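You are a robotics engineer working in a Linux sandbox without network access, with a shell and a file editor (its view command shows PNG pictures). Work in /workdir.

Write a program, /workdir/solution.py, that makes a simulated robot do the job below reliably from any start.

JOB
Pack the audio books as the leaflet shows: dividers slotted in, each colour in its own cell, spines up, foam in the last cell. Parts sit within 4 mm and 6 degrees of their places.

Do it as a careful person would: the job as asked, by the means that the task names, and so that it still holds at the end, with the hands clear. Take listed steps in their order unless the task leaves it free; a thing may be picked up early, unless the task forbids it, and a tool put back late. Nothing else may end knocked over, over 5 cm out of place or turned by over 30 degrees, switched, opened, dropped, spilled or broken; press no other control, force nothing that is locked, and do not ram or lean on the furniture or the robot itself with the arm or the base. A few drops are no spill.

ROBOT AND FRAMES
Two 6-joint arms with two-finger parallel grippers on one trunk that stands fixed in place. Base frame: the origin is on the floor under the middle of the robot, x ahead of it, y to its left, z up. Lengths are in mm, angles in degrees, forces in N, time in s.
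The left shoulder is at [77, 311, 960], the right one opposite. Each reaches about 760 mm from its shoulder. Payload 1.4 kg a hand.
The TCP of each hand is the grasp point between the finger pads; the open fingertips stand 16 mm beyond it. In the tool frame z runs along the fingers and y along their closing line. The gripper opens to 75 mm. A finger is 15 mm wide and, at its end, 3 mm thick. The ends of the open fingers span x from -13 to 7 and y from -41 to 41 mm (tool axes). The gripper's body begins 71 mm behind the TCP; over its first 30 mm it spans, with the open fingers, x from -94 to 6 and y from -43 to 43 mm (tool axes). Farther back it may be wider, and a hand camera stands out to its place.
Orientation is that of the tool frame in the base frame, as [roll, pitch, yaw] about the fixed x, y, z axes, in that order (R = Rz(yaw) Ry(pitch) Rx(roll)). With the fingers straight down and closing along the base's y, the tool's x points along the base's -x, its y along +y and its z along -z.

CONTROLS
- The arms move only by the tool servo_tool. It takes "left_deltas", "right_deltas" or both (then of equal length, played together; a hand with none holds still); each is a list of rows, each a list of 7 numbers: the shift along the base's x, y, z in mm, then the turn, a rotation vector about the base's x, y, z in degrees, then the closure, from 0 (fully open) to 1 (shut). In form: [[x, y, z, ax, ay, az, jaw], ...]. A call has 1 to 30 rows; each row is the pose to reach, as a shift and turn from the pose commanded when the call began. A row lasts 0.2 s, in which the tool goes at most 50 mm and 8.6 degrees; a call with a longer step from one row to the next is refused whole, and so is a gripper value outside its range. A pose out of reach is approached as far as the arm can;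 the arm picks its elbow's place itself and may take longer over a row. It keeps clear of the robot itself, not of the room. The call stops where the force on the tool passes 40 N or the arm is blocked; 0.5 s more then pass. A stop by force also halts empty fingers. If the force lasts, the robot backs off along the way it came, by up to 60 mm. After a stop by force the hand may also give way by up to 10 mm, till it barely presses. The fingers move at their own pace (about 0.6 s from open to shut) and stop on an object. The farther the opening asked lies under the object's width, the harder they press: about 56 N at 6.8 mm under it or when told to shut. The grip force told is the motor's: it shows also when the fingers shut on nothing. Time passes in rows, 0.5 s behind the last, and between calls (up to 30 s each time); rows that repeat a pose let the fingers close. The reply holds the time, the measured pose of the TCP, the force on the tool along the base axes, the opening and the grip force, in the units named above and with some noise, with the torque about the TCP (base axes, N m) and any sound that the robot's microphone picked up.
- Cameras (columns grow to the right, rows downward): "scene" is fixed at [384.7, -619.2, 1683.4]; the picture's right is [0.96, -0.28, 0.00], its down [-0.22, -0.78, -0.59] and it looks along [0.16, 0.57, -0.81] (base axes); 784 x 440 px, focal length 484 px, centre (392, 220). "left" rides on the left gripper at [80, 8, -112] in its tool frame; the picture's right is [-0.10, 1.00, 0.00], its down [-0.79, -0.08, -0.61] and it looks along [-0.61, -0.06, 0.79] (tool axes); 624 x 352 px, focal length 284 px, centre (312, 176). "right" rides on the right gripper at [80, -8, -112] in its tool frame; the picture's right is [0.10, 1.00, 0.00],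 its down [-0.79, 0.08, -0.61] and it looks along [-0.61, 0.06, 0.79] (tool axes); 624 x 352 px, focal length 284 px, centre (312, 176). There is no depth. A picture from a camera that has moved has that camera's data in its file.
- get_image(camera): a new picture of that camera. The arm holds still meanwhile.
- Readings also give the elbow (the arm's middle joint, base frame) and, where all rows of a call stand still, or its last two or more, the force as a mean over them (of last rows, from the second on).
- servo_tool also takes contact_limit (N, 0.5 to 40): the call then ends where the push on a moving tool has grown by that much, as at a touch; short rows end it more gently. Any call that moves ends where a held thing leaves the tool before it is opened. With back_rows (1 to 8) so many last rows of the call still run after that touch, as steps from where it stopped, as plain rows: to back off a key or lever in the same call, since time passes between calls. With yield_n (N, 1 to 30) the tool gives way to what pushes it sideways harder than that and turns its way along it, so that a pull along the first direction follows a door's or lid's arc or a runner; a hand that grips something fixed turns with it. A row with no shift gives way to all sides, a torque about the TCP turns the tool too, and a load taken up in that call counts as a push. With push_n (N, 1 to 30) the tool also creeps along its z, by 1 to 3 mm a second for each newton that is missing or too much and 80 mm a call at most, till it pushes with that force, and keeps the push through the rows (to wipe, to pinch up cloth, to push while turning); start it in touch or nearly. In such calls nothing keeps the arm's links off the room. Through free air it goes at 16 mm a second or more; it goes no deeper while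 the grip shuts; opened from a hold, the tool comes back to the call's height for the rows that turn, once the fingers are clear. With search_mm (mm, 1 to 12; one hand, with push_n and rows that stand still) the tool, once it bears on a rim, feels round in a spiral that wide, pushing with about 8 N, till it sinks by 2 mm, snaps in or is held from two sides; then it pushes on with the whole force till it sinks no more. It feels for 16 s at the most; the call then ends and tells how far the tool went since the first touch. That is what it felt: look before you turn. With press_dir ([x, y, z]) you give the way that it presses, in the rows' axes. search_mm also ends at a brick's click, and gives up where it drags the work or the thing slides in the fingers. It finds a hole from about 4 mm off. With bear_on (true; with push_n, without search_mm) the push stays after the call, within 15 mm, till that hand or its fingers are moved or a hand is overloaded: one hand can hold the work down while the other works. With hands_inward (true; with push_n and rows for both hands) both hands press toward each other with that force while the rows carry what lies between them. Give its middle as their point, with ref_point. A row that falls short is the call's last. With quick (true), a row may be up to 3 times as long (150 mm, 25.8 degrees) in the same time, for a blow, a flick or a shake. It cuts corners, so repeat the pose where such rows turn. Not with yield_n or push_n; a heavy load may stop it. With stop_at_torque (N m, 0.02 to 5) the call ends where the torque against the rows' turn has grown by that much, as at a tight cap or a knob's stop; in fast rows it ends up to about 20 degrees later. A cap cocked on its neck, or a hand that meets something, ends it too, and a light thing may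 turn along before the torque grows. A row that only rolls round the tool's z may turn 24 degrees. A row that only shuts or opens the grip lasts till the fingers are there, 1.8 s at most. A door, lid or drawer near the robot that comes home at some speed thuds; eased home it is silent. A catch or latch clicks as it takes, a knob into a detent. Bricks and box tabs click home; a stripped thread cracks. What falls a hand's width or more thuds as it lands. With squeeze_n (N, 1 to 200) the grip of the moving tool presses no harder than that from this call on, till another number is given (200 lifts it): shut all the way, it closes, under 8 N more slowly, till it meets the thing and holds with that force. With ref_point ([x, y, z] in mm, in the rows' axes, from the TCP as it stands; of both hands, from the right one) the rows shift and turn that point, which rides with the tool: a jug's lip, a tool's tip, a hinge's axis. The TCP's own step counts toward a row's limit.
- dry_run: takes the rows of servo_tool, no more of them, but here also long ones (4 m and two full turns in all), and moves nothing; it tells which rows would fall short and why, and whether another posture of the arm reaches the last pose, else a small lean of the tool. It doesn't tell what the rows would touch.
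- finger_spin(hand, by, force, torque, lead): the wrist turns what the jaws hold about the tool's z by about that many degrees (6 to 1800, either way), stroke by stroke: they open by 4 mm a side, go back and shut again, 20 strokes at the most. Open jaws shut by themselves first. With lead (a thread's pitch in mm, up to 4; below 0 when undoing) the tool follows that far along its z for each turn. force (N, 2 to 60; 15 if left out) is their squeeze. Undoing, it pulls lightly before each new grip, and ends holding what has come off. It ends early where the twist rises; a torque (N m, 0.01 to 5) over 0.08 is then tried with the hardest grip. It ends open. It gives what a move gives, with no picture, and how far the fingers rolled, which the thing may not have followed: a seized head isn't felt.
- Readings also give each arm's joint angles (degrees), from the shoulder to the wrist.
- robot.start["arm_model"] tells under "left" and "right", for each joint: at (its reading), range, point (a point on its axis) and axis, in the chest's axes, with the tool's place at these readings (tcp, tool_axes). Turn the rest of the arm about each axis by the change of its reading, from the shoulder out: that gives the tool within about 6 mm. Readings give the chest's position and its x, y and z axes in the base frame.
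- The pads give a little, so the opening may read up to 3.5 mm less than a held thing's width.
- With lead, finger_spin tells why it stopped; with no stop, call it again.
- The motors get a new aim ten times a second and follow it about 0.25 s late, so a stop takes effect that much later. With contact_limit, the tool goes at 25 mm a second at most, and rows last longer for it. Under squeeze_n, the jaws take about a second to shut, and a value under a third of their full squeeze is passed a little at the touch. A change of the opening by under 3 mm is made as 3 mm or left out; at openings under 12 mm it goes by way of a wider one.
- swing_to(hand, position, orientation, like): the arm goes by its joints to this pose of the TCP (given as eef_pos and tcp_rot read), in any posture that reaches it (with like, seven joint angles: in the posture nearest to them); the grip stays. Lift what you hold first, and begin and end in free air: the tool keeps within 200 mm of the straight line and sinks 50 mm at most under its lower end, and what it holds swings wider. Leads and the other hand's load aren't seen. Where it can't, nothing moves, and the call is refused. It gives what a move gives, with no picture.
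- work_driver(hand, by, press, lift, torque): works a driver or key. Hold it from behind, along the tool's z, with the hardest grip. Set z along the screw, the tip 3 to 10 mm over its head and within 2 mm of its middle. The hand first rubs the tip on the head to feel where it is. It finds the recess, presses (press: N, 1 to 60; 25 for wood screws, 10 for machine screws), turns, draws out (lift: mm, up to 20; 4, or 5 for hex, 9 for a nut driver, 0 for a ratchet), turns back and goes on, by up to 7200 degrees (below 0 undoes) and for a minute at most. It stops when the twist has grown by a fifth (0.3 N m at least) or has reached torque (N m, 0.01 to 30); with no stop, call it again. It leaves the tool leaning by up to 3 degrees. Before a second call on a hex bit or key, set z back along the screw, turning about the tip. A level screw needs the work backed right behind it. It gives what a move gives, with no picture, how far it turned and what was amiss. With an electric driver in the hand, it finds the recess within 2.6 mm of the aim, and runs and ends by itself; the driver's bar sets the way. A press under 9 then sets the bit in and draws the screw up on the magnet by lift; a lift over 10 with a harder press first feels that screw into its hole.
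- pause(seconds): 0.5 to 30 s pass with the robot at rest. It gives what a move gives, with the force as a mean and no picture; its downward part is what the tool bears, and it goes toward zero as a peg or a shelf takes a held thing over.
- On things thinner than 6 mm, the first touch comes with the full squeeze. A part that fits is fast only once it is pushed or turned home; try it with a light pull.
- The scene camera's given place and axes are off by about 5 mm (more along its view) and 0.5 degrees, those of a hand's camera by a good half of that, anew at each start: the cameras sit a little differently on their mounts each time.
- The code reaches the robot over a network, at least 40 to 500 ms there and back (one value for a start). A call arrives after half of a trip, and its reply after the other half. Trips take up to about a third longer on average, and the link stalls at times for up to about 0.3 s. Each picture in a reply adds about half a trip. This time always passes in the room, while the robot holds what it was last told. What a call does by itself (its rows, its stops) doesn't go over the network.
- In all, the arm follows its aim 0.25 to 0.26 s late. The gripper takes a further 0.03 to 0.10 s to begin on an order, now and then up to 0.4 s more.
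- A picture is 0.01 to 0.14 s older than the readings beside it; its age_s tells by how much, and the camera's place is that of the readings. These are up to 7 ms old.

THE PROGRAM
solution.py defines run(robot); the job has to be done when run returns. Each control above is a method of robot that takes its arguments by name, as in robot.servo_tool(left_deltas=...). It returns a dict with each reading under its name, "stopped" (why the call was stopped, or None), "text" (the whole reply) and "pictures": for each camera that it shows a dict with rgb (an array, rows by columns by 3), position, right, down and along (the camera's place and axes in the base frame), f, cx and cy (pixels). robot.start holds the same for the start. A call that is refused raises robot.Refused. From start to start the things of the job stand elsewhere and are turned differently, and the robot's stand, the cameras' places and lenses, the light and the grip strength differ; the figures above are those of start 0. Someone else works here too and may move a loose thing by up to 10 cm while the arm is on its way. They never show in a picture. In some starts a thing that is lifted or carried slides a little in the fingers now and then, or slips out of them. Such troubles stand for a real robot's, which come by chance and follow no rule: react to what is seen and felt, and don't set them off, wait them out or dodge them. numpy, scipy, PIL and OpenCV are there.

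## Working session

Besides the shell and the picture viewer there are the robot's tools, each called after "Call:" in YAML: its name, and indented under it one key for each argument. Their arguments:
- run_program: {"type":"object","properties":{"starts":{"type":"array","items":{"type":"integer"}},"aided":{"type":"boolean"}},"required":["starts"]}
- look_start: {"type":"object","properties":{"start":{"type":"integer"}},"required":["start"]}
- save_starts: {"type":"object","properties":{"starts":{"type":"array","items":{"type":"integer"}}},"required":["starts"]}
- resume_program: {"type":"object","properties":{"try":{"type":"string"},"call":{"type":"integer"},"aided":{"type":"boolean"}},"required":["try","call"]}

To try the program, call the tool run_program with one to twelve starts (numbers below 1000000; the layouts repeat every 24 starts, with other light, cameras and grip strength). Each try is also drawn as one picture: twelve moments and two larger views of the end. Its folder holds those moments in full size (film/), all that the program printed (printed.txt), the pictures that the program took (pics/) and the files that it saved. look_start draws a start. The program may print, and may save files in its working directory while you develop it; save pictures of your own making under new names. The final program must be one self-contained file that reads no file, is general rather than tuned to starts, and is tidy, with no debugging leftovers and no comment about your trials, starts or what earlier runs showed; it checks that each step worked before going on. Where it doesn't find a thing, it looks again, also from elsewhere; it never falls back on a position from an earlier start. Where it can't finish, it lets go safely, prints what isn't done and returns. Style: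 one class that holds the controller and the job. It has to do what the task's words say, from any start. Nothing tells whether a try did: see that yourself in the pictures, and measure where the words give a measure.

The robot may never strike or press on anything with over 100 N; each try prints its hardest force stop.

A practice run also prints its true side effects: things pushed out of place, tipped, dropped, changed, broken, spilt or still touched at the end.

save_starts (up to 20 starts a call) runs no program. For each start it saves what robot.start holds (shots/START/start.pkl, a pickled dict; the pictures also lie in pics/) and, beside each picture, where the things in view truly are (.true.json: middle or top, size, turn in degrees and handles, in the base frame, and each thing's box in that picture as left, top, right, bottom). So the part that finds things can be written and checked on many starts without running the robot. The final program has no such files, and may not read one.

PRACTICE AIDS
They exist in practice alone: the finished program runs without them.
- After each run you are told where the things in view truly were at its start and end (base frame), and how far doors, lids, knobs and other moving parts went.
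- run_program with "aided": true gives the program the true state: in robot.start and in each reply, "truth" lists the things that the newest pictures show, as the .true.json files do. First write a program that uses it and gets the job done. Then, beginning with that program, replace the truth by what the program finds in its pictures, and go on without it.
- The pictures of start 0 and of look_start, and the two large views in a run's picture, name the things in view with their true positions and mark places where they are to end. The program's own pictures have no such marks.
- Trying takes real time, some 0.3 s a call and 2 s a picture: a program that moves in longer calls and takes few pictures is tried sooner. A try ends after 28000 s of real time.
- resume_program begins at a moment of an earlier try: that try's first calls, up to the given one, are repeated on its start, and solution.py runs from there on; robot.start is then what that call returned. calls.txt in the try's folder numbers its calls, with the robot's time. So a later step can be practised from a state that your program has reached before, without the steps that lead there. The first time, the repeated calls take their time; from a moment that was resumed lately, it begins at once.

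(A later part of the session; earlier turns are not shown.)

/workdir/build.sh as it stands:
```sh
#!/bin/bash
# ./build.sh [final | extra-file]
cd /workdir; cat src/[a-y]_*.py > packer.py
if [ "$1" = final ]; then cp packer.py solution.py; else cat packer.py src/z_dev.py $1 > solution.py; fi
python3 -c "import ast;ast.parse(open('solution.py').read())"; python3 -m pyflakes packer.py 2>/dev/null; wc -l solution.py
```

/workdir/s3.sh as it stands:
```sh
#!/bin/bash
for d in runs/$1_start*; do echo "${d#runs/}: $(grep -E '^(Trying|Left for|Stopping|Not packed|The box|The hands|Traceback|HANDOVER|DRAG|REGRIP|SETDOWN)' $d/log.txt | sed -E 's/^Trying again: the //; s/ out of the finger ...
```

Call:
run_program:
  starts: [492,493,494,495,496,497,498,499,500,501,502,503]

```text
start 492: the program ran to its end; ended at 1013 s after 532 calls; force stops 0; side effects: none; picture: runs/046_start492/film.png
truly, at the start (base frame, mm): cassette box middle [582.0, 74.0, 768.0], turned -94.0 degrees; comb divider middle [395.0, 442.0, 770.0], turned 0.0 degrees; cross divider middle [395.0, 482.0, 770.0], turned 0.0 degrees; cross divider middle [395.0, -282.0, 770.0], turned 0.0 degrees; cross divider middle [395.0, -322.0, 770.0], turned 0.0 degrees; boxed cassette middle [329.0, -155.0, 781.0], turned -90.0 degrees; boxed cassette middle [461.0, 395.0, 781.0], turned -90.0 degrees; boxed cassette middle [461.0, -235.0, 781.0], turned -90.0 degrees; boxed cassette middle [461.0, 355.0, 781.0], turned -90.0 degrees; boxed cassette middle [329.0, -195.0, 781.0], turned -90.0 degrees; boxed cassette middle [329.0, 395.0, 781.0], turned -90.0 degrees; boxed cassette middle [329.0, -235.0, 781.0], turned -90.0 degrees; boxed cassette middle [461.0, 315.0, 781.0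], turned -90.0 degrees; boxed cassette middle [329.0, 355.0, 781.0], turned -90.0 degrees; boxed cassette middle [461.0, -155.0, 781.0], turned -90.0 degrees; boxed cassette middle [329.0, -115.0, 781.0], turned -90.0 degrees
truly, at the end (base frame, mm): cassette box middle [423.0, 20.0, 768.0], turned -88.0 degrees; comb divider middle [424.0, 21.0, 773.0], turned -89.0 degrees; cross divider middle [423.0, 20.0, 773.0], turned 2.0 degrees; boxed cassette middle [479.0, 92.0, 784.0], turned -88.0 degrees; boxed cassette middle [479.0, 74.0, 784.0], turned -88.0 degrees; boxed cassette middle [480.0, 52.0, 784.0], turned -88.0 degrees; boxed cassette middle [482.0, 32.0, 784.0], turned -88.0 degrees; boxed cassette middle [481.0, 11.0, 784.0], turned -88.0 degrees; boxed cassette middle [482.0, -8.0, 784.0], turned -88.0 degrees; boxed cassette middle [484.0, -30.0, 784.0], turned -88.0 degrees; boxed cassette middle [482.0, -49.0, 784.0], turned -88.0 degrees; boxed cassette middle [367.0, 70.0, 784.0], turned -89.0 degrees; boxed cassette middle [363.0, 88.0, 784.0], turned -89.0 degrees; boxed cassette middle [365.0, 29.0, 784.0], turned -89.0 degrees; boxed cassette middle [365.0, 49.0, 784.0], turned -89.0 degrees; boxed cassette middle [366.0, -12.0, 784.0], turned -89.0 degrees
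Trying again: the cross divider isn't where it was
The box is packed.

start 493: the program ran to its end; ended at 1045 s after 528 calls; force stops 0; side effects: none; picture: runs/046_start493/film.png
truly, at the start (base frame, mm): cassette box middle [621.0, 90.0, 768.0], turned 93.0 degrees; comb divider middle [495.0, 442.0, 770.0], turned 0.0 degrees; cross divider middle [495.0, 482.0, 770.0], turned 0.0 degrees; cross divider middle [495.0, -282.0, 770.0], turned 0.0 degrees; cross divider middle [495.0, -322.0, 770.0], turned 0.0 degrees; boxed cassette middle [429.0, -155.0, 781.0], turned -90.0 degrees; boxed cassette middle [561.0, 395.0, 781.0], turned -90.0 degrees; boxed cassette middle [561.0, -235.0, 781.0], turned -90.0 degrees; boxed cassette middle [561.0, 355.0, 781.0], turned -90.0 degrees; boxed cassette middle [429.0, -195.0, 781.0], turned -90.0 degrees; boxed cassette middle [429.0, 395.0, 781.0], turned -90.0 degrees; boxed cassette middle [429.0, -235.0, 781.0], turned -90.0 degrees; boxed cassette middle [561.0, 315.0, 781.0], turned -90.0 degrees; boxed cassette middle [429.0, 355.0, 781.0], turned -90.0 degrees; boxed cassette middle [561.0, -155.0, 781.0], turned -90.0 degrees; boxed cassette middle [429.0, -115.0, 781.0], turned -90.0 degrees
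truly, at the end (base frame, mm): cassette box middle [452.0, 20.0, 768.0], turned 91.0 degrees; comb divider middle [452.0, 20.0, 773.0], turned -89.0 degrees; cross divider middle [451.0, 21.0, 773.0], turned 1.0 degrees; cross divider middle [452.0, -20.0, 773.0], turned 1.0 degrees; boxed cassette middle [395.0, -51.0, 784.0], turned -89.0 degrees; boxed cassette middle [394.0, -32.0, 784.0], turned -88.0 degrees; boxed cassette middle [395.0, -10.0, 784.0], turned -88.0 degrees; boxed cassette middle [393.0, 9.0, 784.0], turned -89.0 degrees; boxed cassette middle [393.0, 30.0, 784.0], turned -89.0 degrees; boxed cassette middle [392.0, 50.0, 784.0], turned -89.0 degrees; boxed cassette middle [392.0, 72.0, 784.0], turned -89.0 degrees; boxed cassette middle [391.0, 90.0, 784.0], turned -89.0 degrees; boxed cassette middle [510.0, -29.0, 784.0], turned -88.0 degrees; boxed cassette middle [509.0, -48.0, 784.0], turned -89.0 degrees; boxed cassette middle [511.0, 12.0, 784.0], turned -89.0 degrees; boxed cassette middle [510.0, -6.0, 784.0], turned -88.0 degrees
The box is packed.

start 494: the program ran to its end; ended at 627 s after 347 calls; force stops 0; side effects: tapes cross1 is still touched; picture: runs/046_start494/film.png
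truly, at the start (base frame, mm): cassette box middle [618.0, 27.0, 768.0], turned 28.0 degrees; comb divider middle [445.0, 392.0, 770.0], turned 0.0 degrees; cross divider middle [445.0, 432.0, 770.0], turned 0.0 degrees; cross divider middle [445.0, -332.0, 770.0], turned 0.0 degrees; cross divider middle [445.0, -372.0, 770.0], turned 0.0 degrees; boxed cassette middle [379.0, -205.0, 781.0], turned -90.0 degrees; boxed cassette middle [511.0, 345.0, 781.0], turned -90.0 degrees; boxed cassette middle [511.0, -285.0, 781.0], turned -90.0 degrees; boxed cassette middle [511.0, 305.0, 781.0], turned -90.0 degrees; boxed cassette middle [379.0, -245.0, 781.0], turned -90.0 degrees; boxed cassette middle [379.0, 345.0, 781.0], turned -90.0 degrees; boxed cassette middle [379.0, -285.0, 781.0], turned -90.0 degrees; boxed cassette middle [511.0, 265.0, 781.0], turned -90.0 degrees; boxed cassette middle [379.0, 305.0, 781.0], turned -90.0 degrees; boxed cassette middle [511.0, -205.0, 781.0], turned -90.0 degrees; boxed cassette middle [379.0, -165.0, 781.0], turned -90.0 degrees
truly, at the end (base frame, mm): cassette box middle [411.0, 3.0, 768.0], turned 90.0 degrees; comb divider middle [411.0, 2.0, 773.0], turned -90.0 degrees; cross divider middle [411.0, 43.0, 773.0], turned -1.0 degrees; cross divider middle [390.0, 119.0, 878.0], turned 5.0 degrees; cross divider middle [445.0, -369.0, 770.0], turned 0.0 degrees; boxed cassette middle [379.0, -204.0, 781.0], turned -90.0 degrees; boxed cassette middle [511.0, 345.0, 781.0], turned -90.0 degrees; boxed cassette middle [511.0, -284.0, 781.0], turned -90.0 degrees; boxed cassette middle [511.0, 305.0, 781.0], turned -90.0 degrees; boxed cassette middle [379.0, -244.0, 781.0], turned -90.0 degrees; boxed cassette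 middle [379.0, 345.0, 781.0], turned -90.0 degrees; boxed cassette middle [379.0, -284.0, 781.0], turned -90.0 degrees; boxed cassette middle [511.0, 265.0, 781.0], turned -90.0 degrees; boxed cassette middle [379.0, 305.0, 781.0], turned -90.0 degrees; boxed cassette middle [511.0, -204.0, 781.0], turned -90.0 degrees; boxed cassette middle [379.0, -164.0, 781.0], turned -90.0 degrees
Trying again: the cross divider caught on the rim
Trying again: the cross divider caught on the rim
Trying again: the far end of the cross divider doesn't go in
Trying again: the far end of the cross divider doesn't go in
Trying again: the cross divider caught on the rim
Trying again: the far end of the cross divider doesn't go in
Trying again: the cross divider caught on the rim
Trying again: the far end of the cross divider doesn't go in
Trying again: the cross divider caught on the rim
Left for later: the far end of the cross divider doesn't go in
Trying again: the left rack isn't where it was
Trying again: the left hand can't go where it should
Trying again: the left hand can't go where it should
Stopping: the left hand can't go where it should
Trying again: the left hand can't go where it should
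Trying again: the left hand can't go where it should
Trying again: the left hand can't go where it should
The hands aren't clear: the left hand can't go where it should
Not packed: purple cassette, purple cassette, white cassette, green cassette, yellow cassette, blue cassette, red cassette, orange cassette, red cassette, green cassette, blue cassette, orange cassette, white cassette, yellow cassette, cross divider, cross divider, foam

start 495: the program ran to its end; ended at 1216 s after 616 calls; force stops 0; side effects: none; picture: runs/046_start495/film.png
truly, at the start (base frame, mm): cassette box middle [619.0, 55.0, 768.0], turned -81.0 degrees; comb divider middle [495.0, 442.0, 770.0], turned 0.0 degrees; cross divider middle [495.0, 482.0, 770.0], turned 0.0 degrees; cross divider middle [495.0, -282.0, 770.0], turned 0.0 degrees; cross divider middle [495.0, -322.0, 770.0], turned 0.0 degrees; boxed cassette middle [429.0, -155.0, 781.0], turned -90.0 degrees; boxed cassette middle [561.0, 395.0, 781.0], turned -90.0 degrees; boxed cassette middle [561.0, -235.0, 781.0], turned -90.0 degrees; boxed cassette middle [561.0, 355.0, 781.0], turned -90.0 degrees; boxed cassette middle [429.0, -195.0, 781.0], turned -90.0 degrees; boxed cassette middle [429.0, 395.0, 781.0], turned -90.0 degrees; boxed cassette middle [429.0, -235.0, 781.0], turned -90.0 degrees; boxed cassette middle [561.0, 315.0, 781.0], turned -90.0 degrees; boxed cassette middle [429.0, 355.0, 781.0], turned -90.0 degrees; boxed cassette middle [561.0, -155.0, 781.0], turned -90.0 degrees; boxed cassette middle [429.0, -115.0, 781.0], turned -90.0 degrees
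truly, at the end (base frame, mm): cassette box middle [457.0, 24.0, 768.0], turned -88.0 degrees; comb divider middle [458.0, 23.0, 773.0], turned -88.0 degrees; cross divider middle [458.0, 23.0, 773.0], turned 1.0 degrees; cross divider middle [459.0, -18.0, 773.0], turned 2.0 degrees; boxed cassette middle [514.0, 94.0, 784.0], turned -89.0 degrees; boxed cassette middle [514.0, 77.0, 784.0], turned -89.0 degrees; boxed cassette middle [514.0, 52.0, 784.0], turned -89.0 degrees; boxed cassette middle [515.0, 35.0, 784.0], turned -89.0 degrees; boxed cassette middle [516.0, 14.0, 784.0], turned -88.0 degrees; boxed cassette middle [517.0, -4.0, 784.0], turned -88.0 degrees; boxed cassette middle [516.0, -28.0, 784.0], turned -88.0 degrees; boxed cassette middle [518.0, -46.0, 784.0], turned -89.0 degrees; boxed cassette middle [400.0, 73.0, 784.0], turned -89.0 degrees; boxed cassette middle [397.0, 93.0, 784.0], turned -88.0 degrees; boxed cassette middle [398.0, 32.0, 784.0], turned -89.0 degrees; boxed cassette middle [400.0, 53.0, 784.0], turned -89.0 degrees
Trying again: the cross divider caught on the rim
Trying again: the cross divider isn't where it was
Trying again: the red cassette slipped out of the fingers
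Left for later: the blue cassette can't be gripped where it is
The box is packed.

start 496: the program ran to its end; ended at 4936 s after 1597 calls; force stops 0; side effects: none; picture: runs/046_start496/film.png
truly, at the start (base frame, mm): cassette box middle [616.0, 43.0, 768.0], turned -87.0 degrees; comb divider middle [495.0, 442.0, 770.0], turned 0.0 degrees; cross divider middle [495.0, 482.0, 770.0], turned 0.0 degrees; cross divider middle [495.0, -282.0, 770.0], turned 0.0 degrees; cross divider middle [495.0, -322.0, 770.0], turned 0.0 degrees; boxed cassette middle [429.0, -155.0, 781.0], turned -90.0 degrees; boxed cassette middle [561.0, 395.0, 781.0], turned -90.0 degrees; boxed cassette middle [561.0, -235.0, 781.0], turned -90.0 degrees; boxed cassette middle [561.0, 355.0, 781.0], turned -90.0 degrees; boxed cassette middle [429.0, -195.0, 781.0], turned -90.0 degrees; boxed cassette middle [429.0, 395.0, 781.0], turned -90.0 degrees; boxed cassette middle [429.0, -235.0, 781.0], turned -90.0 degrees; boxed cassette middle [561.0, 315.0, 781.0], turned -90.0 degrees; boxed cassette middle [429.0, 355.0, 781.0], turned -90.0 degrees; boxed cassette middle [561.0, -155.0, 781.0], turned -90.0 degrees; boxed cassette middle [429.0, -115.0, 781.0], turned -90.0 degrees
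truly, at the end (base frame, mm): cassette box middle [458.0, 21.0, 768.0], turned -90.0 degrees; comb divider middle [458.0, 21.0, 773.0], turned -90.0 degrees; cross divider middle [458.0, -19.0, 773.0], turned 0.0 degrees; boxed cassette middle [516.0, 92.0, 784.0], turned -90.0 degrees; boxed cassette middle [517.0, 73.0, 784.0], turned -90.0 degrees; boxed cassette middle [517.0, 50.0, 784.0], turned -90.0 degrees; boxed cassette middle [517.0, 32.0, 784.0], turned -90.0 degrees; boxed cassette middle [518.0, 10.0, 784.0], turned -90.0 degrees; boxed cassette middle [517.0, -7.0, 784.0], turned -90.0 degrees; boxed cassette middle [515.0, -31.0, 784.0], turned -90.0 degrees; boxed cassette middle [515.0, -48.0, 784.0], turned -90.0 degrees; boxed cassette middle [400.0, 31.0, 784.0], turned -90.0 degrees; boxed cassette middle [401.0, -9.0, 784.0], turned -90.0 degrees; boxed cassette middle [400.0, 10.0, 784.0], turned -90.0 degrees; foam block middle [400.0, -41.0, 783.0], turned -90.0 degrees; cassette rack middle [495.0, 375.0, 750.0], turned -90.0 degrees
Trying again: the cross divider doesn't sit in its place
Left for later: the cross divider can't be gripped where it is
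Trying again: the cross divider slipped out of the fingers
Trying again: the fingers missed the cross divider
Trying again: the fingers missed the cross divider
Trying again: the fingers missed the cross divider
Trying again: the cross divider isn't where it was
Left for later: the cross divider can't be gripped where it is
Trying again: the fingers missed the cross divider
Trying again: the cross divider isn't where it was
Trying again: the fingers missed the cross divider
Trying again: the fingers missed the cross divider
Trying again: the cross divider isn't where it was
Trying again: the cross divider isn't where it was
Trying again: the cross divider isn't where it was
Trying again: the fingers missed the cross divider
Trying again: the cross divider isn't where it was
Left for later: the cross divider isn't where it was
Trying again: the cross divider isn't where it was
Trying again: the cross divider isn't where it was
Trying again: the cross divider isn't where it was
Trying again: the fingers missed the cross divider
Trying again: the cross divider isn't where it was
Trying again: the fingers missed the cross divider
Trying again: the fingers missed the cross divider
Trying again: the fingers missed the cross divider
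Trying again: the cross divider isn't where it was
Left for later: the cross divider isn't where it was
Stopping: a step of the leaflet can't be finished
Not packed: cross divider

start 497: the program ran to its end; ended at 1061 s after 571 calls; force stops 0; side effects: none; picture: runs/046_start497/film.png
truly, at the start (base frame, mm): cassette box middle [630.0, 28.0, 768.0], turned 167.0 degrees; comb divider middle [495.0, 392.0, 770.0], turned 0.0 degrees; cross divider middle [495.0, 432.0, 770.0], turned 0.0 degrees; cross divider middle [495.0, -332.0, 770.0], turned 0.0 degrees; cross divider middle [495.0, -372.0, 770.0], turned 0.0 degrees; boxed cassette middle [429.0, -205.0, 781.0], turned -90.0 degrees; boxed cassette middle [561.0, 345.0, 781.0], turned -90.0 degrees; boxed cassette middle [561.0, -285.0, 781.0], turned -90.0 degrees; boxed cassette middle [561.0, 305.0, 781.0], turned -90.0 degrees; boxed cassette middle [429.0, -245.0, 781.0], turned -90.0 degrees; boxed cassette middle [429.0, 345.0, 781.0], turned -90.0 degrees; boxed cassette middle [429.0, -285.0, 781.0], turned -90.0 degrees; boxed cassette middle [561.0, 265.0, 781.0], turned -90.0 degrees; boxed cassette middle [429.0, 305.0, 781.0], turned -90.0 degrees; boxed cassette middle [561.0, -205.0, 781.0], turned -90.0 degrees; boxed cassette middle [429.0, -165.0, 781.0], turned -90.0 degrees
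truly, at the end (base frame, mm): cassette box middle [452.0, 7.0, 768.0], turned 90.0 degrees; comb divider middle [451.0, 6.0, 773.0], turned -90.0 degrees; cross divider middle [450.0, 8.0, 773.0], turned 0.0 degrees; cross divider middle [450.0, -33.0, 773.0], turned 0.0 degrees; boxed cassette middle [393.0, -64.0, 784.0], turned -90.0 degrees; boxed cassette middle [393.0, -44.0, 784.0], turned -90.0 degrees; boxed cassette middle [392.0, -23.0, 784.0], turned -90.0 degrees; boxed cassette middle [394.0, -2.0, 784.0], turned -90.0 degrees; boxed cassette middle [394.0, 19.0, 784.0], turned -90.0 degrees; boxed cassette middle [392.0, 38.0, 784.0], turned -90.0 degrees; boxed cassette middle [393.0, 59.0, 784.0], turned -90.0 degrees; boxed cassette middle [392.0, 77.0, 784.0], turned -90.0 degrees; boxed cassette middle [509.0, -43.0, 784.0], turned -90.0 degrees; boxed cassette middle [508.0, -63.0, 784.0], turned -90.0 degrees; boxed cassette middle [510.0, -3.0, 784.0], turned -90.0 degrees; boxed cassette middle [508.0, -22.0, 784.0], turned -90.0 degrees
Trying again: the box isn't where it was
Trying again: the red cassette has slid between the fingers
The box is packed.

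start 498: the program ran to its end; ended at 1012 s after 551 calls; force stops 0; side effects: none; picture: runs/046_start498/film.png
truly, at the start (base frame, mm): cassette box middle [599.0, 6.0, 768.0], turned -100.0 degrees; comb divider middle [445.0, 392.0, 770.0], turned 0.0 degrees; cross divider middle [445.0, 432.0, 770.0], turned 0.0 degrees; cross divider middle [445.0, -332.0, 770.0], turned 0.0 degrees; cross divider middle [445.0, -372.0, 770.0], turned 0.0 degrees; boxed cassette middle [379.0, -205.0, 781.0], turned -90.0 degrees; boxed cassette middle [511.0, 345.0, 781.0], turned -90.0 degrees; boxed cassette middle [511.0, -285.0, 781.0], turned -90.0 degrees; boxed cassette middle [511.0, 305.0, 781.0], turned -90.0 degrees; boxed cassette middle [379.0, -245.0, 781.0], turned -90.0 degrees; boxed cassette middle [379.0, 345.0, 781.0], turned -90.0 degrees; boxed cassette middle [379.0, -285.0, 781.0], turned -90.0 degrees; boxed cassette middle [511.0, 265.0, 781.0], turned -90.0 degrees; boxed cassette middle [379.0, 305.0, 781.0], turned -90.0 degrees; boxed cassette middle [511.0, -205.0, 781.0], turned -90.0 degrees; boxed cassette middle [379.0, -165.0, 781.0], turned -90.0 degrees
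truly, at the end (base frame, mm): cassette box middle [410.0, 4.0, 768.0], turned -90.0 degrees; comb divider middle [411.0, 4.0, 773.0], turned -90.0 degrees; cross divider middle [411.0, 3.0, 773.0], turned 0.0 degrees; cross divider middle [410.0, -38.0, 773.0], turned 0.0 degrees; boxed cassette middle [467.0, 74.0, 784.0], turned -90.0 degrees; boxed cassette middle [469.0, 54.0, 784.0], turned -90.0 degrees; boxed cassette middle [467.0, 34.0, 784.0], turned -90.0 degrees; boxed cassette middle [470.0, 14.0, 784.0], turned -90.0 degrees; boxed cassette middle [470.0, -8.0, 784.0], turned -90.0 degrees; boxed cassette middle [469.0, -28.0, 784.0], turned -90.0 degrees; boxed cassette middle [469.0, -48.0, 784.0], turned -90.0 degrees; boxed cassette middle [468.0, -67.0, 784.0], turned -90.0 degrees; boxed cassette middle [354.0, 55.0, 784.0], turned -90.0 degrees; boxed cassette middle [353.0, 74.0, 784.0], turned -89.0 degrees; boxed cassette middle [352.0, 13.0, 784.0], turned -90.0 degrees; boxed cassette middle [354.0, 33.0, 784.0], turned -90.0 degrees
The box is packed.

start 499: the program ran to its end; ended at 3207 s after 1292 calls; force stops 0; side effects: tapes cross2 is still touched; picture: runs/046_start499/film.png
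truly, at the start (base frame, mm): cassette box middle [598.0, 53.0, 768.0], turned 79.0 degrees; comb divider middle [445.0, 442.0, 770.0], turned 0.0 degrees; cross divider middle [445.0, 482.0, 770.0], turned 0.0 degrees; cross divider middle [445.0, -282.0, 770.0], turned 0.0 degrees; cross divider middle [445.0, -322.0, 770.0], turned 0.0 degrees; boxed cassette middle [379.0, -155.0, 781.0], turned -90.0 degrees; boxed cassette middle [511.0, 395.0, 781.0], turned -90.0 degrees; boxed cassette middle [511.0, -235.0, 781.0], turned -90.0 degrees; boxed cassette middle [511.0, 355.0, 781.0], turned -90.0 degrees; boxed cassette middle [379.0, -195.0, 781.0], turned -90.0 degrees; boxed cassette middle [379.0, 395.0, 781.0], turned -90.0 degrees; boxed cassette middle [379.0, -235.0, 781.0], turned -90.0 degrees; boxed cassette middle [511.0, 315.0, 781.0], turned -90.0 degrees; boxed cassette middle [379.0, 355.0, 781.0], turned -90.0 degrees; boxed cassette middle [511.0, -155.0, 781.0], turned -90.0 degrees; boxed cassette middle [379.0, -115.0, 781.0], turned -90.0 degrees
truly, at the end (base frame, mm): cassette box middle [409.0, 19.0, 768.0], turned 91.0 degrees; comb divider middle [408.0, 20.0, 773.0], turned -90.0 degrees; cross divider middle [424.0, 192.0, 741.0], turned -180.0 degrees; cross divider middle [428.0, -278.0, 770.0], turned -2.0 degrees; cross divider middle [406.0, 14.0, 882.0], turned -4.0 degrees; boxed cassette middle [371.0, -149.0, 781.0], turned -92.0 degrees; boxed cassette middle [511.0, 395.0, 781.0], turned -90.0 degrees; boxed cassette middle [500.0, -234.0, 781.0], turned -92.0 degrees; boxed cassette middle [511.0, 355.0, 781.0], turned -90.0 degrees; boxed cassette middle [370.0, -189.0, 781.0], turned -92.0 degrees; boxed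 cassette middle [379.0, 395.0, 781.0], turned -90.0 degrees; boxed cassette middle [372.0, -248.0, 779.0], turned -92.0 degrees; boxed cassette middle [511.0, 315.0, 781.0], turned -90.0 degrees; boxed cassette middle [379.0, 355.0, 781.0], turned -90.0 degrees; boxed cassette middle [503.0, -154.0, 781.0], turned -92.0 degrees; boxed cassette middle [372.0, -109.0, 781.0], turned -92.0 degrees
o in
Trying again: the far end of the cross divider doesn't go in
Left for later: the far end of the cross divider doesn't go in
Trying again: the cross divider is stuck in the right rack
Trying again: the cross divider slipped out of the fingers
Trying again: the right hand doesn't get to its place
Trying again: the things around the cross divider aren't where they were
Trying again: the fingers missed the cross divider
Trying again: the cross divider slipped out of the fingers
Trying again: the right rack isn't where it was
Trying again: the cross divider isn't where it was
Trying again: the right rack isn't where it was
Left for later: the cross divider isn't where it was
Trying again: the right rack isn't where it was
Trying again: the cross divider isn't where it was
Trying again: the right rack isn't where it was
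Trying again: the cross divider isn't where it was
Trying again: the right hand doesn't get to its place
Trying again: the fingers missed the cross divider
Trying again: the cross divider isn't where it was
Trying again: the right hand ran into something
Trying again: the right hand ran into something
Left for later: the right hand ran into something
Trying again: the fingers missed the cross divider
Trying again: the fingers missed the cross divider
Trying again: the right rack isn't where it was
Trying again: the box isn't where it was
Trying again: the cross divider isn't where it was
Trying again: the cross divider has slid between the fingers
Trying again: the right rack isn't where it was
Trying again: the far end of the cross divider doesn't go in
Trying again: there is no room to set the cross divider down
Left for later: there is no room to set the cross divider down
Trying again: there is no room to set the cross divider down
Trying again: there is no room to set the cross divider down
Trying again: there is no room to set the cross divider down
Stopping: there is no room to set the cross divider down
Trying again: there is no room to set the cross divider down
Trying again: there is no room to set the cross divider down
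Trying again: there is no room to set the cross divider down
The hands aren't clear: there is no room to set the cross divider down
Not packed: purple cassette, purple cassette, white cassette, green cassette, yellow cassette, blue cassette, red cassette, cross divider, orange cassette, red cassette, green cassette, blue cassette, orange cassette, white cassette, yellow cassette, cross divider, cross divider, foam

start 500: the program ran to its end; ended at 1223 s after 607 calls; force stops 0; side effects: none; picture: runs/046_start500/film.png
truly, at the start (base frame, mm): cassette box middle [611.0, 52.0, 768.0], turned -90.0 degrees; comb divider middle [495.0, 442.0, 770.0], turned 0.0 degrees; cross divider middle [495.0, 482.0, 770.0], turned 0.0 degrees; cross divider middle [495.0, -282.0, 770.0], turned 0.0 degrees; cross divider middle [495.0, -322.0, 770.0], turned 0.0 degrees; boxed cassette middle [429.0, -155.0, 781.0], turned -90.0 degrees; boxed cassette middle [561.0, 395.0, 781.0], turned -90.0 degrees; boxed cassette middle [561.0, -235.0, 781.0], turned -90.0 degrees; boxed cassette middle [561.0, 355.0, 781.0], turned -90.0 degrees; boxed cassette middle [429.0, -195.0, 781.0], turned -90.0 degrees; boxed cassette middle [429.0, 395.0, 781.0], turned -90.0 degrees; boxed cassette middle [429.0, -235.0, 781.0], turned -90.0 degrees; boxed cassette middle [561.0, 315.0, 781.0], turned -90.0 degrees; boxed cassette middle [429.0, 355.0, 781.0], turned -90.0 degrees; boxed cassette middle [561.0, -155.0, 781.0], turned -90.0 degrees; boxed cassette middle [429.0, -115.0, 781.0], turned -90.0 degrees
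truly, at the end (base frame, mm): cassette box middle [456.0, 21.0, 768.0], turned -89.0 degrees; comb divider middle [456.0, 21.0, 773.0], turned -89.0 degrees; cross divider middle [457.0, 20.0, 773.0], turned 1.0 degrees; cross divider middle [457.0, -21.0, 773.0], turned 1.0 degrees; boxed cassette middle [512.0, 91.0, 784.0], turned -89.0 degrees; boxed cassette middle [514.0, 72.0, 784.0], turned -89.0 degrees; boxed cassette middle [514.0, 50.0, 784.0], turned -88.0 degrees; boxed cassette middle [515.0, 31.0, 784.0], turned -89.0 degrees; boxed cassette middle [514.0, 10.0, 784.0], turned -88.0 degrees; boxed cassette middle [513.0, -10.0, 784.0], turned -89.0 degrees; boxed cassette middle [516.0, -31.0, 784.0], turned -89.0 degrees; boxed cassette middle [516.0, -49.0, 784.0], turned -89.0 degrees; boxed cassette middle [399.0, 71.0, 784.0], turned -89.0 degrees; boxed cassette middle [396.0, 90.0, 784.0], turned -89.0 degrees; boxed cassette middle [398.0, 29.0, 784.0], turned -89.0 degrees; boxed cassette middle [397.0, 49.0, 784.0], turned -89.0 degrees
Trying again: the white cassette slipped out of the fingers
Trying again: the white cassette slipped out of the fingers
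The box is packed.

start 501: the program ran to its end; ended at 1072 s after 581 calls; force stops 0; side effects: none; picture: runs/046_start501/film.png
truly, at the start (base frame, mm): cassette box middle [608.0, 68.0, 768.0], turned -168.0 degrees; comb divider middle [495.0, 442.0, 770.0], turned 0.0 degrees; cross divider middle [495.0, 482.0, 770.0], turned 0.0 degrees; cross divider middle [495.0, -282.0, 770.0], turned 0.0 degrees; cross divider middle [495.0, -322.0, 770.0], turned 0.0 degrees; boxed cassette middle [429.0, -155.0, 781.0], turned -90.0 degrees; boxed cassette middle [561.0, 395.0, 781.0], turned -90.0 degrees; boxed cassette middle [561.0, -235.0, 781.0], turned -90.0 degrees; boxed cassette middle [561.0, 355.0, 781.0], turned -90.0 degrees; boxed cassette middle [429.0, -195.0, 781.0], turned -90.0 degrees; boxed cassette middle [429.0, 395.0, 781.0], turned -90.0 degrees; boxed cassette middle [429.0, -235.0, 781.0], turned -90.0 degrees; boxed cassette middle [561.0, 315.0, 781.0], turned -90.0 degrees; boxed cassette middle [429.0, 355.0, 781.0], turned -90.0 degrees; boxed cassette middle [561.0, -155.0, 781.0], turned -90.0 degrees; boxed cassette middle [429.0, -115.0, 781.0], turned -90.0 degrees
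truly, at the end (base frame, mm): cassette box middle [447.0, 22.0, 768.0], turned -88.0 degrees; comb divider middle [448.0, 21.0, 773.0], turned -88.0 degrees; cross divider middle [447.0, 21.0, 773.0], turned 2.0 degrees; cross divider middle [449.0, -20.0, 773.0], turned 2.0 degrees; boxed cassette middle [502.0, 94.0, 784.0], turned -88.0 degrees; boxed cassette middle [505.0, 75.0, 784.0], turned -89.0 degrees; boxed cassette middle [503.0, 52.0, 784.0], turned -89.0 degrees; boxed cassette middle [506.0, 33.0, 784.0], turned -89.0 degrees; boxed cassette middle [506.0, 11.0, 784.0], turned -88.0 degrees; boxed cassette middle [507.0, -8.0, 784.0], turned -88.0 degrees; boxed cassette middle [506.0, -30.0, 784.0], turned -88.0 degrees; boxed cassette middle [506.0, -48.0, 784.0], turned -88.0 degrees; boxed cassette middle [390.0, 71.0, 784.0], turned -88.0 degrees; boxed cassette middle [388.0, 90.0, 784.0], turned -89.0 degrees; boxed cassette middle [390.0, 30.0, 784.0], turned -88.0 degrees; boxed cassette middle [388.0, 51.0, 784.0], turned -88.0 degrees
Trying again: the foam doesn't go down
The box is packed.

start 502: the program ran to its end; ended at 1121 s after 592 calls; force stops 0; side effects: none; picture: runs/046_start502/film.png
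truly, at the start (base frame, mm): cassette box middle [601.0, 18.0, 768.0], turned -109.0 degrees; comb divider middle [495.0, 392.0, 770.0], turned 0.0 degrees; cross divider middle [495.0, 432.0, 770.0], turned 0.0 degrees; cross divider middle [495.0, -332.0, 770.0], turned 0.0 degrees; cross divider middle [495.0, -372.0, 770.0], turned 0.0 degrees; boxed cassette middle [429.0, -205.0, 781.0], turned -90.0 degrees; boxed cassette middle [561.0, 345.0, 781.0], turned -90.0 degrees; boxed cassette middle [561.0, -285.0, 781.0], turned -90.0 degrees; boxed cassette middle [561.0, 305.0, 781.0], turned -90.0 degrees; boxed cassette middle [429.0, -245.0, 781.0], turned -90.0 degrees; boxed cassette middle [429.0, 345.0, 781.0], turned -90.0 degrees; boxed cassette middle [429.0, -285.0, 781.0], turned -90.0 degrees; boxed cassette middle [561.0, 265.0, 781.0], turned -90.0 degrees; boxed cassette middle [429.0, 305.0, 781.0], turned -90.0 degrees; boxed cassette middle [561.0, -205.0, 781.0], turned -90.0 degrees; boxed cassette middle [429.0, -165.0, 781.0], turned -90.0 degrees
truly, at the end (base frame, mm): cassette box middle [452.0, -3.0, 768.0], turned -90.0 degrees; comb divider middle [453.0, -3.0, 773.0], turned -90.0 degrees; cross divider middle [453.0, -4.0, 773.0], turned 0.0 degrees; cross divider middle [453.0, -45.0, 773.0], turned 0.0 degrees; boxed cassette middle [510.0, 68.0, 784.0], turned -90.0 degrees; boxed cassette middle [509.0, 48.0, 784.0], turned -90.0 degrees; boxed cassette middle [511.0, 26.0, 784.0], turned -90.0 degrees; boxed cassette middle [510.0, 6.0, 784.0], turned -90.0 degrees; boxed cassette middle [510.0, -14.0, 784.0], turned -90.0 degrees; boxed cassette middle [509.0, -34.0, 784.0], turned -90.0 degrees; boxed cassette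 middle [510.0, -56.0, 784.0], turned -90.0 degrees; boxed cassette middle [509.0, -74.0, 784.0], turned -90.0 degrees; boxed cassette middle [395.0, 47.0, 784.0], turned -90.0 degrees; boxed cassette middle [393.0, 67.0, 784.0], turned -90.0 degrees; boxed cassette middle [395.0, 6.0, 784.0], turned -90.0 degrees; boxed cassette middle [396.0, 27.0, 784.0], turned -90.0 degrees
Trying again: the red cassette caught on the rim
Trying again: the far end of the foam doesn't go in
Trying again: the far end of the foam doesn't go in
The box is packed.

start 503: the program ran to its end; ended at 1296 s after 582 calls; force stops 0; side effects: none; picture: runs/046_start503/film.png
truly, at the start (base frame, mm): cassette box middle [671.0, 73.0, 768.0], turned -77.0 degrees; comb divider middle [495.0, 442.0, 770.0], turned 0.0 degrees; cross divider middle [495.0, 482.0, 770.0], turned 0.0 degrees; cross divider middle [495.0, -282.0, 770.0], turned 0.0 degrees; cross divider middle [495.0, -322.0, 770.0], turned 0.0 degrees; boxed cassette middle [429.0, -155.0, 781.0], turned -90.0 degrees; boxed cassette middle [561.0, 395.0, 781.0], turned -90.0 degrees; boxed cassette middle [561.0, -235.0, 781.0], turned -90.0 degrees; boxed cassette middle [561.0, 355.0, 781.0], turned -90.0 degrees; boxed cassette middle [429.0, -195.0, 781.0], turned -90.0 degrees; boxed cassette middle [429.0, 395.0, 781.0], turned -90.0 degrees; boxed cassette middle [429.0, -235.0, 781.0], turned -90.0 degrees; boxed cassette middle [561.0, 315.0, 781.0], turned -90.0 degrees; boxed cassette middle [429.0, 355.0, 781.0], turned -90.0 degrees; boxed cassette middle [561.0, -155.0, 781.0], turned -90.0 degrees; boxed cassette middle [429.0, -115.0, 781.0], turned -90.0 degrees
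truly, at the end (base frame, mm): cassette box middle [450.0, 23.0, 768.0], turned -89.0 degrees; comb divider middle [451.0, 23.0, 773.0], turned -89.0 degrees; cross divider middle [450.0, 23.0, 773.0], turned 1.0 degrees; cross divider middle [450.0, -18.0, 773.0], turned 1.0 degrees; boxed cassette middle [508.0, 95.0, 784.0], turned -89.0 degrees; boxed cassette middle [508.0, 75.0, 784.0], turned -89.0 degrees; boxed cassette middle [508.0, 54.0, 784.0], turned -89.0 degrees; boxed cassette middle [509.0, 35.0, 784.0], turned -90.0 degrees; boxed cassette middle [509.0, 13.0, 784.0], turned -90.0 degrees; boxed cassette middle [510.0, -7.0, 784.0], turned -90.0 degrees; boxed cassette middle [510.0, -29.0, 784.0], turned -90.0 degrees; boxed cassette middle [509.0, -47.0, 784.0], turned -89.0 degrees; boxed cassette middle [391.0, 73.0, 784.0], turned -89.0 degrees; boxed cassette middle [391.0, 92.0, 784.0], turned -89.0 degrees; boxed cassette middle [392.0, 32.0, 784.0], turned -89.0 degrees; boxed cassette middle [393.0, 53.0, 784.0], turned -89.0 degrees
Trying again: the orange cassette slipped out of the fingers
The box is packed.
```

View /workdir/runs/046_start494/film.png

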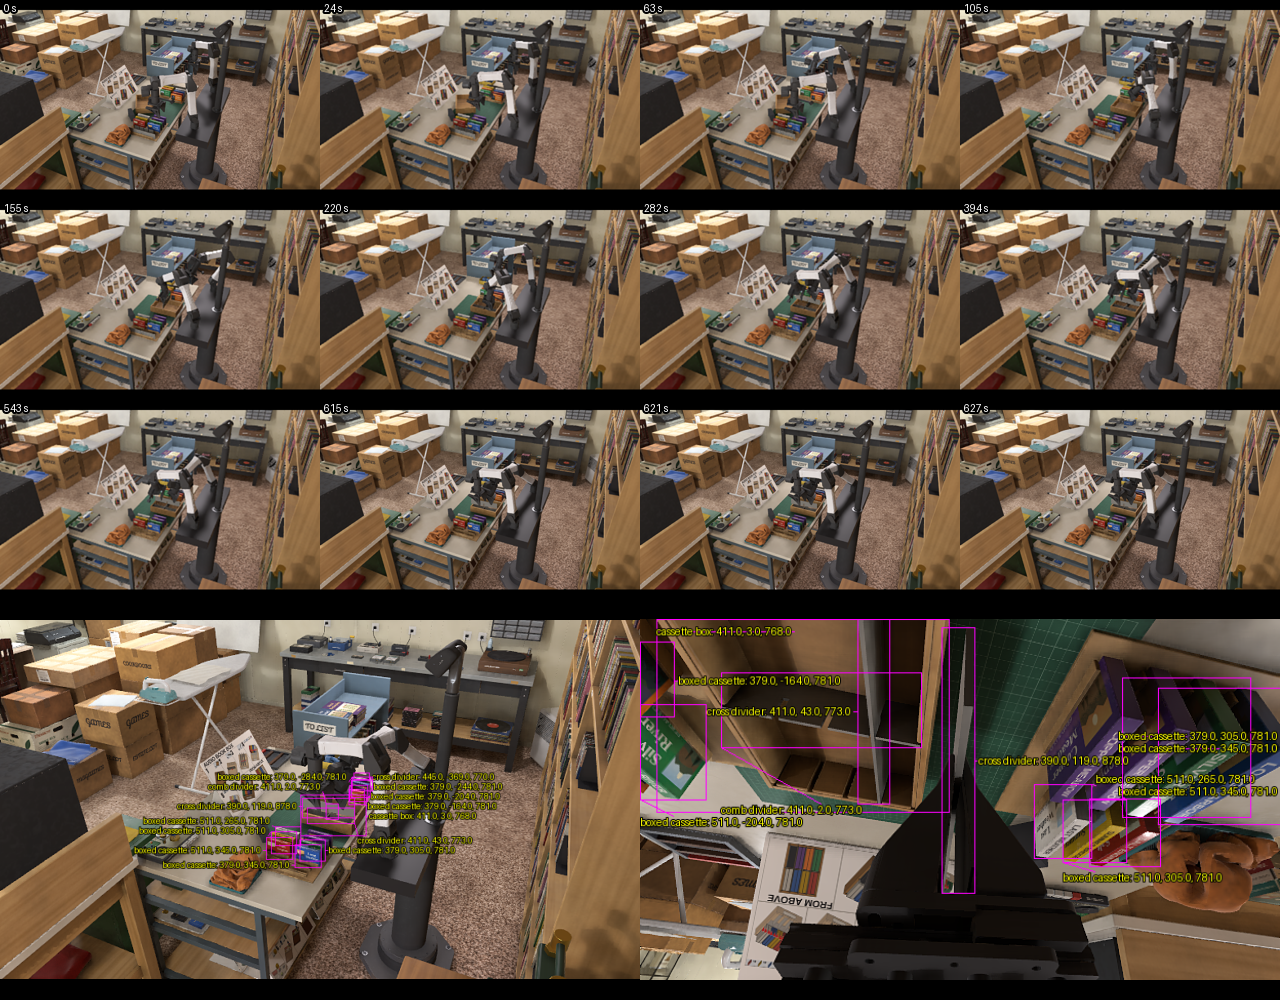

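```bash
cd /workdir && ./build.sh && head -30 runs/046_start499/printed.txt; ls runs/046_start494/pics | grep png | tr '\n' ' '; head -c 600 runs/046_start494/calls.txt
```

```text
2267 solution.py
Trying again: the box isn't where it was
Trying again: the comb divider doesn't go down
Trying again: the right rack isn't where it was
Trying again: the cross divider caught on the rim
Trying again: the cross divider caught on the rim
Trying again: the cross divider caught on the rim
Trying again: the far end of the cross divider doesn't go in
Trying again: the far end of the cross divider doesn't go in
Trying again: the far end of the cross divider doesn't go in
Trying again: the far end of the cross divider doesn't go in
Trying again: the far end of the cross divider doesn't go in
Trying again: the far end of the cross divider doesn't go in
Left for later: the right rack isn't where it was
Trying again: the far end of the cross divider doesn't go in
Trying again: the far end of the cross divider doesn't go in
Trying again: the far end of the cross divider doesn't go in
Trying again: the far end of the cross divider doesn't go in
Trying again: the far end of the cross divider doesn't go in
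Trying again: the far end of the cross divider doesn't go in
Trying again: the far end of the cross divider doesn't go in
Trying again: the far end of the cross divider doesn't go in
Trying again: the far end of the cross divider doesn't go in
Left for later: the far end of the cross divider doesn't go in
Trying again: the far end of the cross divider doesn't go in
Trying again: the far end of the cross divider doesn't go in
Trying again: the far end of the cross divider doesn't go in
Trying again: the far end of the cross divider doesn't go in
Trying again: the far end of the cross divider doesn't go in
Trying again: the far end of the cross divider doesn't go in
Trying again: the far end of the cross divider doesn't go in
000_left.png 000_right.png 000_scene.png 001_scene.png 003_scene.png 005_scene.png 007_scene.png 009_scene.png 012_left.png 014_left.png 017_left.png 020_left.png 024_right.png 027_right.png 029_right.png 034_right.png 042_left.png 066_left.png 071_left.png 075_left.png 083_right.png 084_left.png 090_right.png 091_left.png 094_right.png 095_left.png 097_right.png 098_left.png 102_right.png 103_left.png 107_left.png 114_right.png 115_left.png 119_right.png 120_left.png 122_right.png 123_left.png 125_right.png 126_left.png 130_right.png 131_left.png 135_right.png 142_left.png 143_right.png 155_left.png 156_right.png 160_left.png 161_right.png 170_left.png 171_right.png 175_left.png 176_right.png 183_left.png 184_right.png 186_left.png 187_right.png 189_left.png 190_right.png 194_left.png 195_right.png 210_left.png 211_right.png 213_left.png 214_right.png 216_left.png 217_right.png 221_left.png 222_right.png 238_left.png 239_right.png 243_left.png 244_right.png 255_left.png 256_right.png 258_left.png 259_right.png 262_left.png 263_right.png 266_left.png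 267_right.png 283_left.png 284_right.png 287_left.png 288_right.png 303_left.png 304_right.png 306_left.png 307_right.png 310_left.png 311_right.png 314_left.png 315_right.png 331_left.png 332_right.png 335_left.png 336_right.png 351_left.png 352_right.png 354_left.png 355_right.png 357_left.png 358_right.png 363_right.png 366_scene.png 373_scene.png 376_scene.png 379_scene.png 382_scene.png 385_scene.png 388_scene.png 1 0.2 s get_image
2 4.8 s servo_tool
3 5.1 s get_image
4 8.5 s servo_tool
5 8.8 s get_image
6 13.1 s servo_tool
7 13.4 s get_image
8 15.9 s servo_tool
9 16.2 s get_image
10 24.1 s servo_tool
11 24.4 s get_image
12 29.0 s servo_tool
13 29.3 s get_image
14 33.5 s servo_tool
15 33.8 s get_image
16 38.7 s servo_tool
17 39.0 s get_image
18 43.8 s servo_tool
19 47.2 s servo_tool
20 47.5 s get_image
21 51.9 s servo_tool
22 52.2 s get_image
23 56.7 s servo_tool
24 57.0 s get_image
25 62.6 s servo_tool
26 64.5 s servo_tool
27 64.9 s get_image
28 71.4 s dry_run
29 71.8 s dry_run
30 72.1 s dry_run
31 76.
```

Call:
run_program:
  starts: [494,496,499]
  aided: true

```text
start 494: the program ran to its end; ended at 1357 s after 607 calls; force stops 0; side effects: none; picture: runs/047_start494/film.png
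truly, at the start (base frame, mm): cassette box middle [618.0, 27.0, 768.0], turned 28.0 degrees; comb divider middle [445.0, 392.0, 770.0], turned 0.0 degrees; cross divider middle [445.0, 432.0, 770.0], turned 0.0 degrees; cross divider middle [445.0, -332.0, 770.0], turned 0.0 degrees; cross divider middle [445.0, -372.0, 770.0], turned 0.0 degrees; boxed cassette middle [379.0, -205.0, 781.0], turned -90.0 degrees; boxed cassette middle [511.0, 345.0, 781.0], turned -90.0 degrees; boxed cassette middle [511.0, -285.0, 781.0], turned -90.0 degrees; boxed cassette middle [511.0, 305.0, 781.0], turned -90.0 degrees; boxed cassette middle [379.0, -245.0, 781.0], turned -90.0 degrees; boxed cassette middle [379.0, 345.0, 781.0], turned -90.0 degrees; boxed cassette middle [379.0, -285.0, 781.0], turned -90.0 degrees; boxed cassette middle [511.0, 265.0, 781.0], turned -90.0 degrees; boxed cassette middle [379.0, 305.0, 781.0], turned -90.0 degrees; boxed cassette middle [511.0, -205.0, 781.0], turned -90.0 degrees; boxed cassette middle [379.0, -165.0, 781.0], turned -90.0 degrees
truly, at the end (base frame, mm): cassette box middle [420.0, 3.0, 768.0], turned 90.0 degrees; cross divider middle [419.0, 45.0, 773.0], turned 0.0 degrees; cross divider middle [420.0, 4.0, 773.0], turned 0.0 degrees; boxed cassette middle [362.0, -68.0, 784.0], turned -90.0 degrees; boxed cassette middle [361.0, -48.0, 784.0], turned -90.0 degrees; boxed cassette middle [362.0, -27.0, 784.0], turned -90.0 degrees; boxed cassette middle [362.0, -7.0, 784.0], turned -90.0 degrees; boxed cassette middle [362.0, 14.0, 784.0], turned -90.0 degrees; boxed cassette middle [362.0, 33.0, 784.0], turned -90.0 degrees; boxed cassette middle [362.0, 56.0, 784.0], turned -90.0 degrees; boxed cassette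 middle [363.0, 73.0, 784.0], turned -90.0 degrees; boxed cassette middle [477.0, -50.0, 784.0], turned -90.0 degrees; boxed cassette middle [479.0, -67.0, 784.0], turned -90.0 degrees; boxed cassette middle [479.0, -6.0, 784.0], turned -90.0 degrees; boxed cassette middle [477.0, -28.0, 784.0], turned -90.0 degrees; boxed cassette middle [475.0, 35.0, 784.0], turned -90.0 degrees

start 496: the program ran to its end; ended at 1144 s after 556 calls; force stops 0; side effects: none; picture: runs/047_start496/film.png
truly, at the start (base frame, mm): cassette box middle [616.0, 43.0, 768.0], turned -87.0 degrees; comb divider middle [495.0, 442.0, 770.0], turned 0.0 degrees; cross divider middle [495.0, 482.0, 770.0], turned 0.0 degrees; cross divider middle [495.0, -282.0, 770.0], turned 0.0 degrees; cross divider middle [495.0, -322.0, 770.0], turned 0.0 degrees; boxed cassette middle [429.0, -155.0, 781.0], turned -90.0 degrees; boxed cassette middle [561.0, 395.0, 781.0], turned -90.0 degrees; boxed cassette middle [561.0, -235.0, 781.0], turned -90.0 degrees; boxed cassette middle [561.0, 355.0, 781.0], turned -90.0 degrees; boxed cassette middle [429.0, -195.0, 781.0], turned -90.0 degrees; boxed cassette middle [429.0, 395.0, 781.0], turned -90.0 degrees; boxed cassette middle [429.0, -235.0, 781.0], turned -90.0 degrees; boxed cassette middle [561.0, 315.0, 781.0], turned -90.0 degrees; boxed cassette middle [429.0, 355.0, 781.0], turned -90.0 degrees; boxed cassette middle [561.0, -155.0, 781.0], turned -90.0 degrees; boxed cassette middle [429.0, -115.0, 781.0], turned -90.0 degrees
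truly, at the end (base frame, mm): cassette box middle [456.0, 26.0, 768.0], turned -89.0 degrees; comb divider middle [457.0, 26.0, 773.0], turned -89.0 degrees; cross divider middle [457.0, 25.0, 773.0], turned 1.0 degrees; cross divider middle [457.0, -16.0, 773.0], turned 1.0 degrees; boxed cassette middle [514.0, 97.0, 784.0], turned -89.0 degrees; boxed cassette middle [514.0, 77.0, 784.0], turned -89.0 degrees; boxed cassette middle [513.0, 56.0, 784.0], turned -89.0 degrees; boxed cassette middle [514.0, 38.0, 784.0], turned -90.0 degrees; boxed cassette middle [513.0, 16.0, 784.0], turned -89.0 degrees; boxed cassette middle [515.0, -5.0, 784.0], turned -89.0 degrees; boxed cassette middle [514.0, -26.0, 784.0], turned -89.0 degrees; boxed cassette middle [516.0, -43.0, 784.0], turned -89.0 degrees; boxed cassette middle [399.0, 76.0, 784.0], turned -90.0 degrees; boxed cassette middle [396.0, 94.0, 784.0], turned -90.0 degrees; boxed cassette middle [397.0, 35.0, 784.0], turned -90.0 degrees; boxed cassette middle [398.0, 54.0, 784.0], turned -89.0 degrees

start 499: the program ran to its end; ended at 1412 s after 676 calls; force stops 0; side effects: none; picture: runs/047_start499/film.png
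truly, at the start (base frame, mm): cassette box middle [598.0, 53.0, 768.0], turned 79.0 degrees; comb divider middle [445.0, 442.0, 770.0], turned 0.0 degrees; cross divider middle [445.0, 482.0, 770.0], turned 0.0 degrees; cross divider middle [445.0, -282.0, 770.0], turned 0.0 degrees; cross divider middle [445.0, -322.0, 770.0], turned 0.0 degrees; boxed cassette middle [379.0, -155.0, 781.0], turned -90.0 degrees; boxed cassette middle [511.0, 395.0, 781.0], turned -90.0 degrees; boxed cassette middle [511.0, -235.0, 781.0], turned -90.0 degrees; boxed cassette middle [511.0, 355.0, 781.0], turned -90.0 degrees; boxed cassette middle [379.0, -195.0, 781.0], turned -90.0 degrees; boxed cassette middle [379.0, 395.0, 781.0], turned -90.0 degrees; boxed cassette middle [379.0, -235.0, 781.0], turned -90.0 degrees; boxed cassette middle [511.0, 315.0, 781.0], turned -90.0 degrees; boxed cassette middle [379.0, 355.0, 781.0], turned -90.0 degrees; boxed cassette middle [511.0, -155.0, 781.0], turned -90.0 degrees; boxed cassette middle [379.0, -115.0, 781.0], turned -90.0 degrees
truly, at the end (base frame, mm): cassette box middle [425.0, 13.0, 768.0], turned 94.0 degrees; comb divider middle [423.0, 14.0, 773.0], turned -86.0 degrees; boxed cassette middle [371.0, -61.0, 784.0], turned -87.0 degrees; boxed cassette middle [369.0, -42.0, 784.0], turned -87.0 degrees; boxed cassette middle [368.0, -20.0, 784.0], turned -87.0 degrees; boxed cassette middle [367.0, -1.0, 784.0], turned -87.0 degrees; boxed cassette middle [365.0, 21.0, 784.0], turned -87.0 degrees; boxed cassette middle [364.0, 41.0, 784.0], turned -87.0 degrees; boxed cassette middle [362.0, 61.0, 784.0], turned -86.0 degrees; boxed cassette middle [362.0, 79.0, 784.0], turned -86.0 degrees; boxed cassette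 middle [486.0, -35.0, 784.0], turned -86.0 degrees; boxed cassette middle [484.0, -53.0, 784.0], turned -87.0 degrees; boxed cassette middle [483.0, 7.0, 784.0], turned -87.0 degrees; boxed cassette middle [484.0, -12.0, 784.0], turned -87.0 degrees; boxed cassette middle [480.0, 47.0, 784.0], turned -86.0 degrees; boxed cassette middle [481.0, 28.0, 784.0], turned -87.0 degrees
```

```bash
cd /workdir && ./s3.sh 047; ls runs/046_start494; cat runs/046_start494/pics/143_right.json; cat mont.py; python3 - <<'EOF'
import cv2,numpy as np
d='runs/046_start494/pics/'
L=['135_right','142_left','143_right','155_left','156_right','160_left','161_right','170_left','171_right']
T=[]
for n in L:
    a=cv2.imread(d+n+'.png');cv2.putText(a,n,(4,16),0,0.6,(0,255,255),2);T.append(a)
cv2.imwrite('v/m.png',np.vstack([np.hstack(T[i:i+3]) for i in range(0,9,3)]))
EOF
```

```text
047_start494: OK;
047_start496: OK;
047_start499: comb divider caught on the rim;3 far end of the comb divider doesn't go in;cross divider caught on the rim;4 far end of the cross divider doesn't go in;cross divider caught on the rim;white caught on the rim;OK;
calls.txt
film
film.png
pics
printed.txt
solution.py
{"position": [222.9, -10.0, 969.7], "right": [-0.1088, 0.994, 0.005], "down": [0.628, 0.0649, 0.7755], "along": [0.7706, 0.0875, -0.6312], "f": 284.0, "cx": 312.0, "cy": 176.0, "age_s": 0.022}import sys,cv2,numpy as np
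def mont(files,out,cols=2,sc=1.5):
    ims=[]
    for f in files:
        im=cv2.imread(f) if isinstance(f,str) else f
        im=cv2.resize(im,(int(624*sc),int(352*sc)),interpolation=cv2.INTER_CUBIC)
        if isinstance(f,str): cv2.putText(im,f.split('/')[-1],(4,14),0,0.5,(0,255,255),1)
        ims.append(im)
    while len(ims)%cols: ims.append(np.zeros_like(ims[0]))
    cv2.imwrite(out,np.vstack([np.hstack(ims[i:i+cols]) for i in range(0,len(ims),cols)]))
if __name__=='__main__':
    mont(sys.argv[4:],sys.argv[1],int(sys.argv[2]),float(sys.argv[3]))
```

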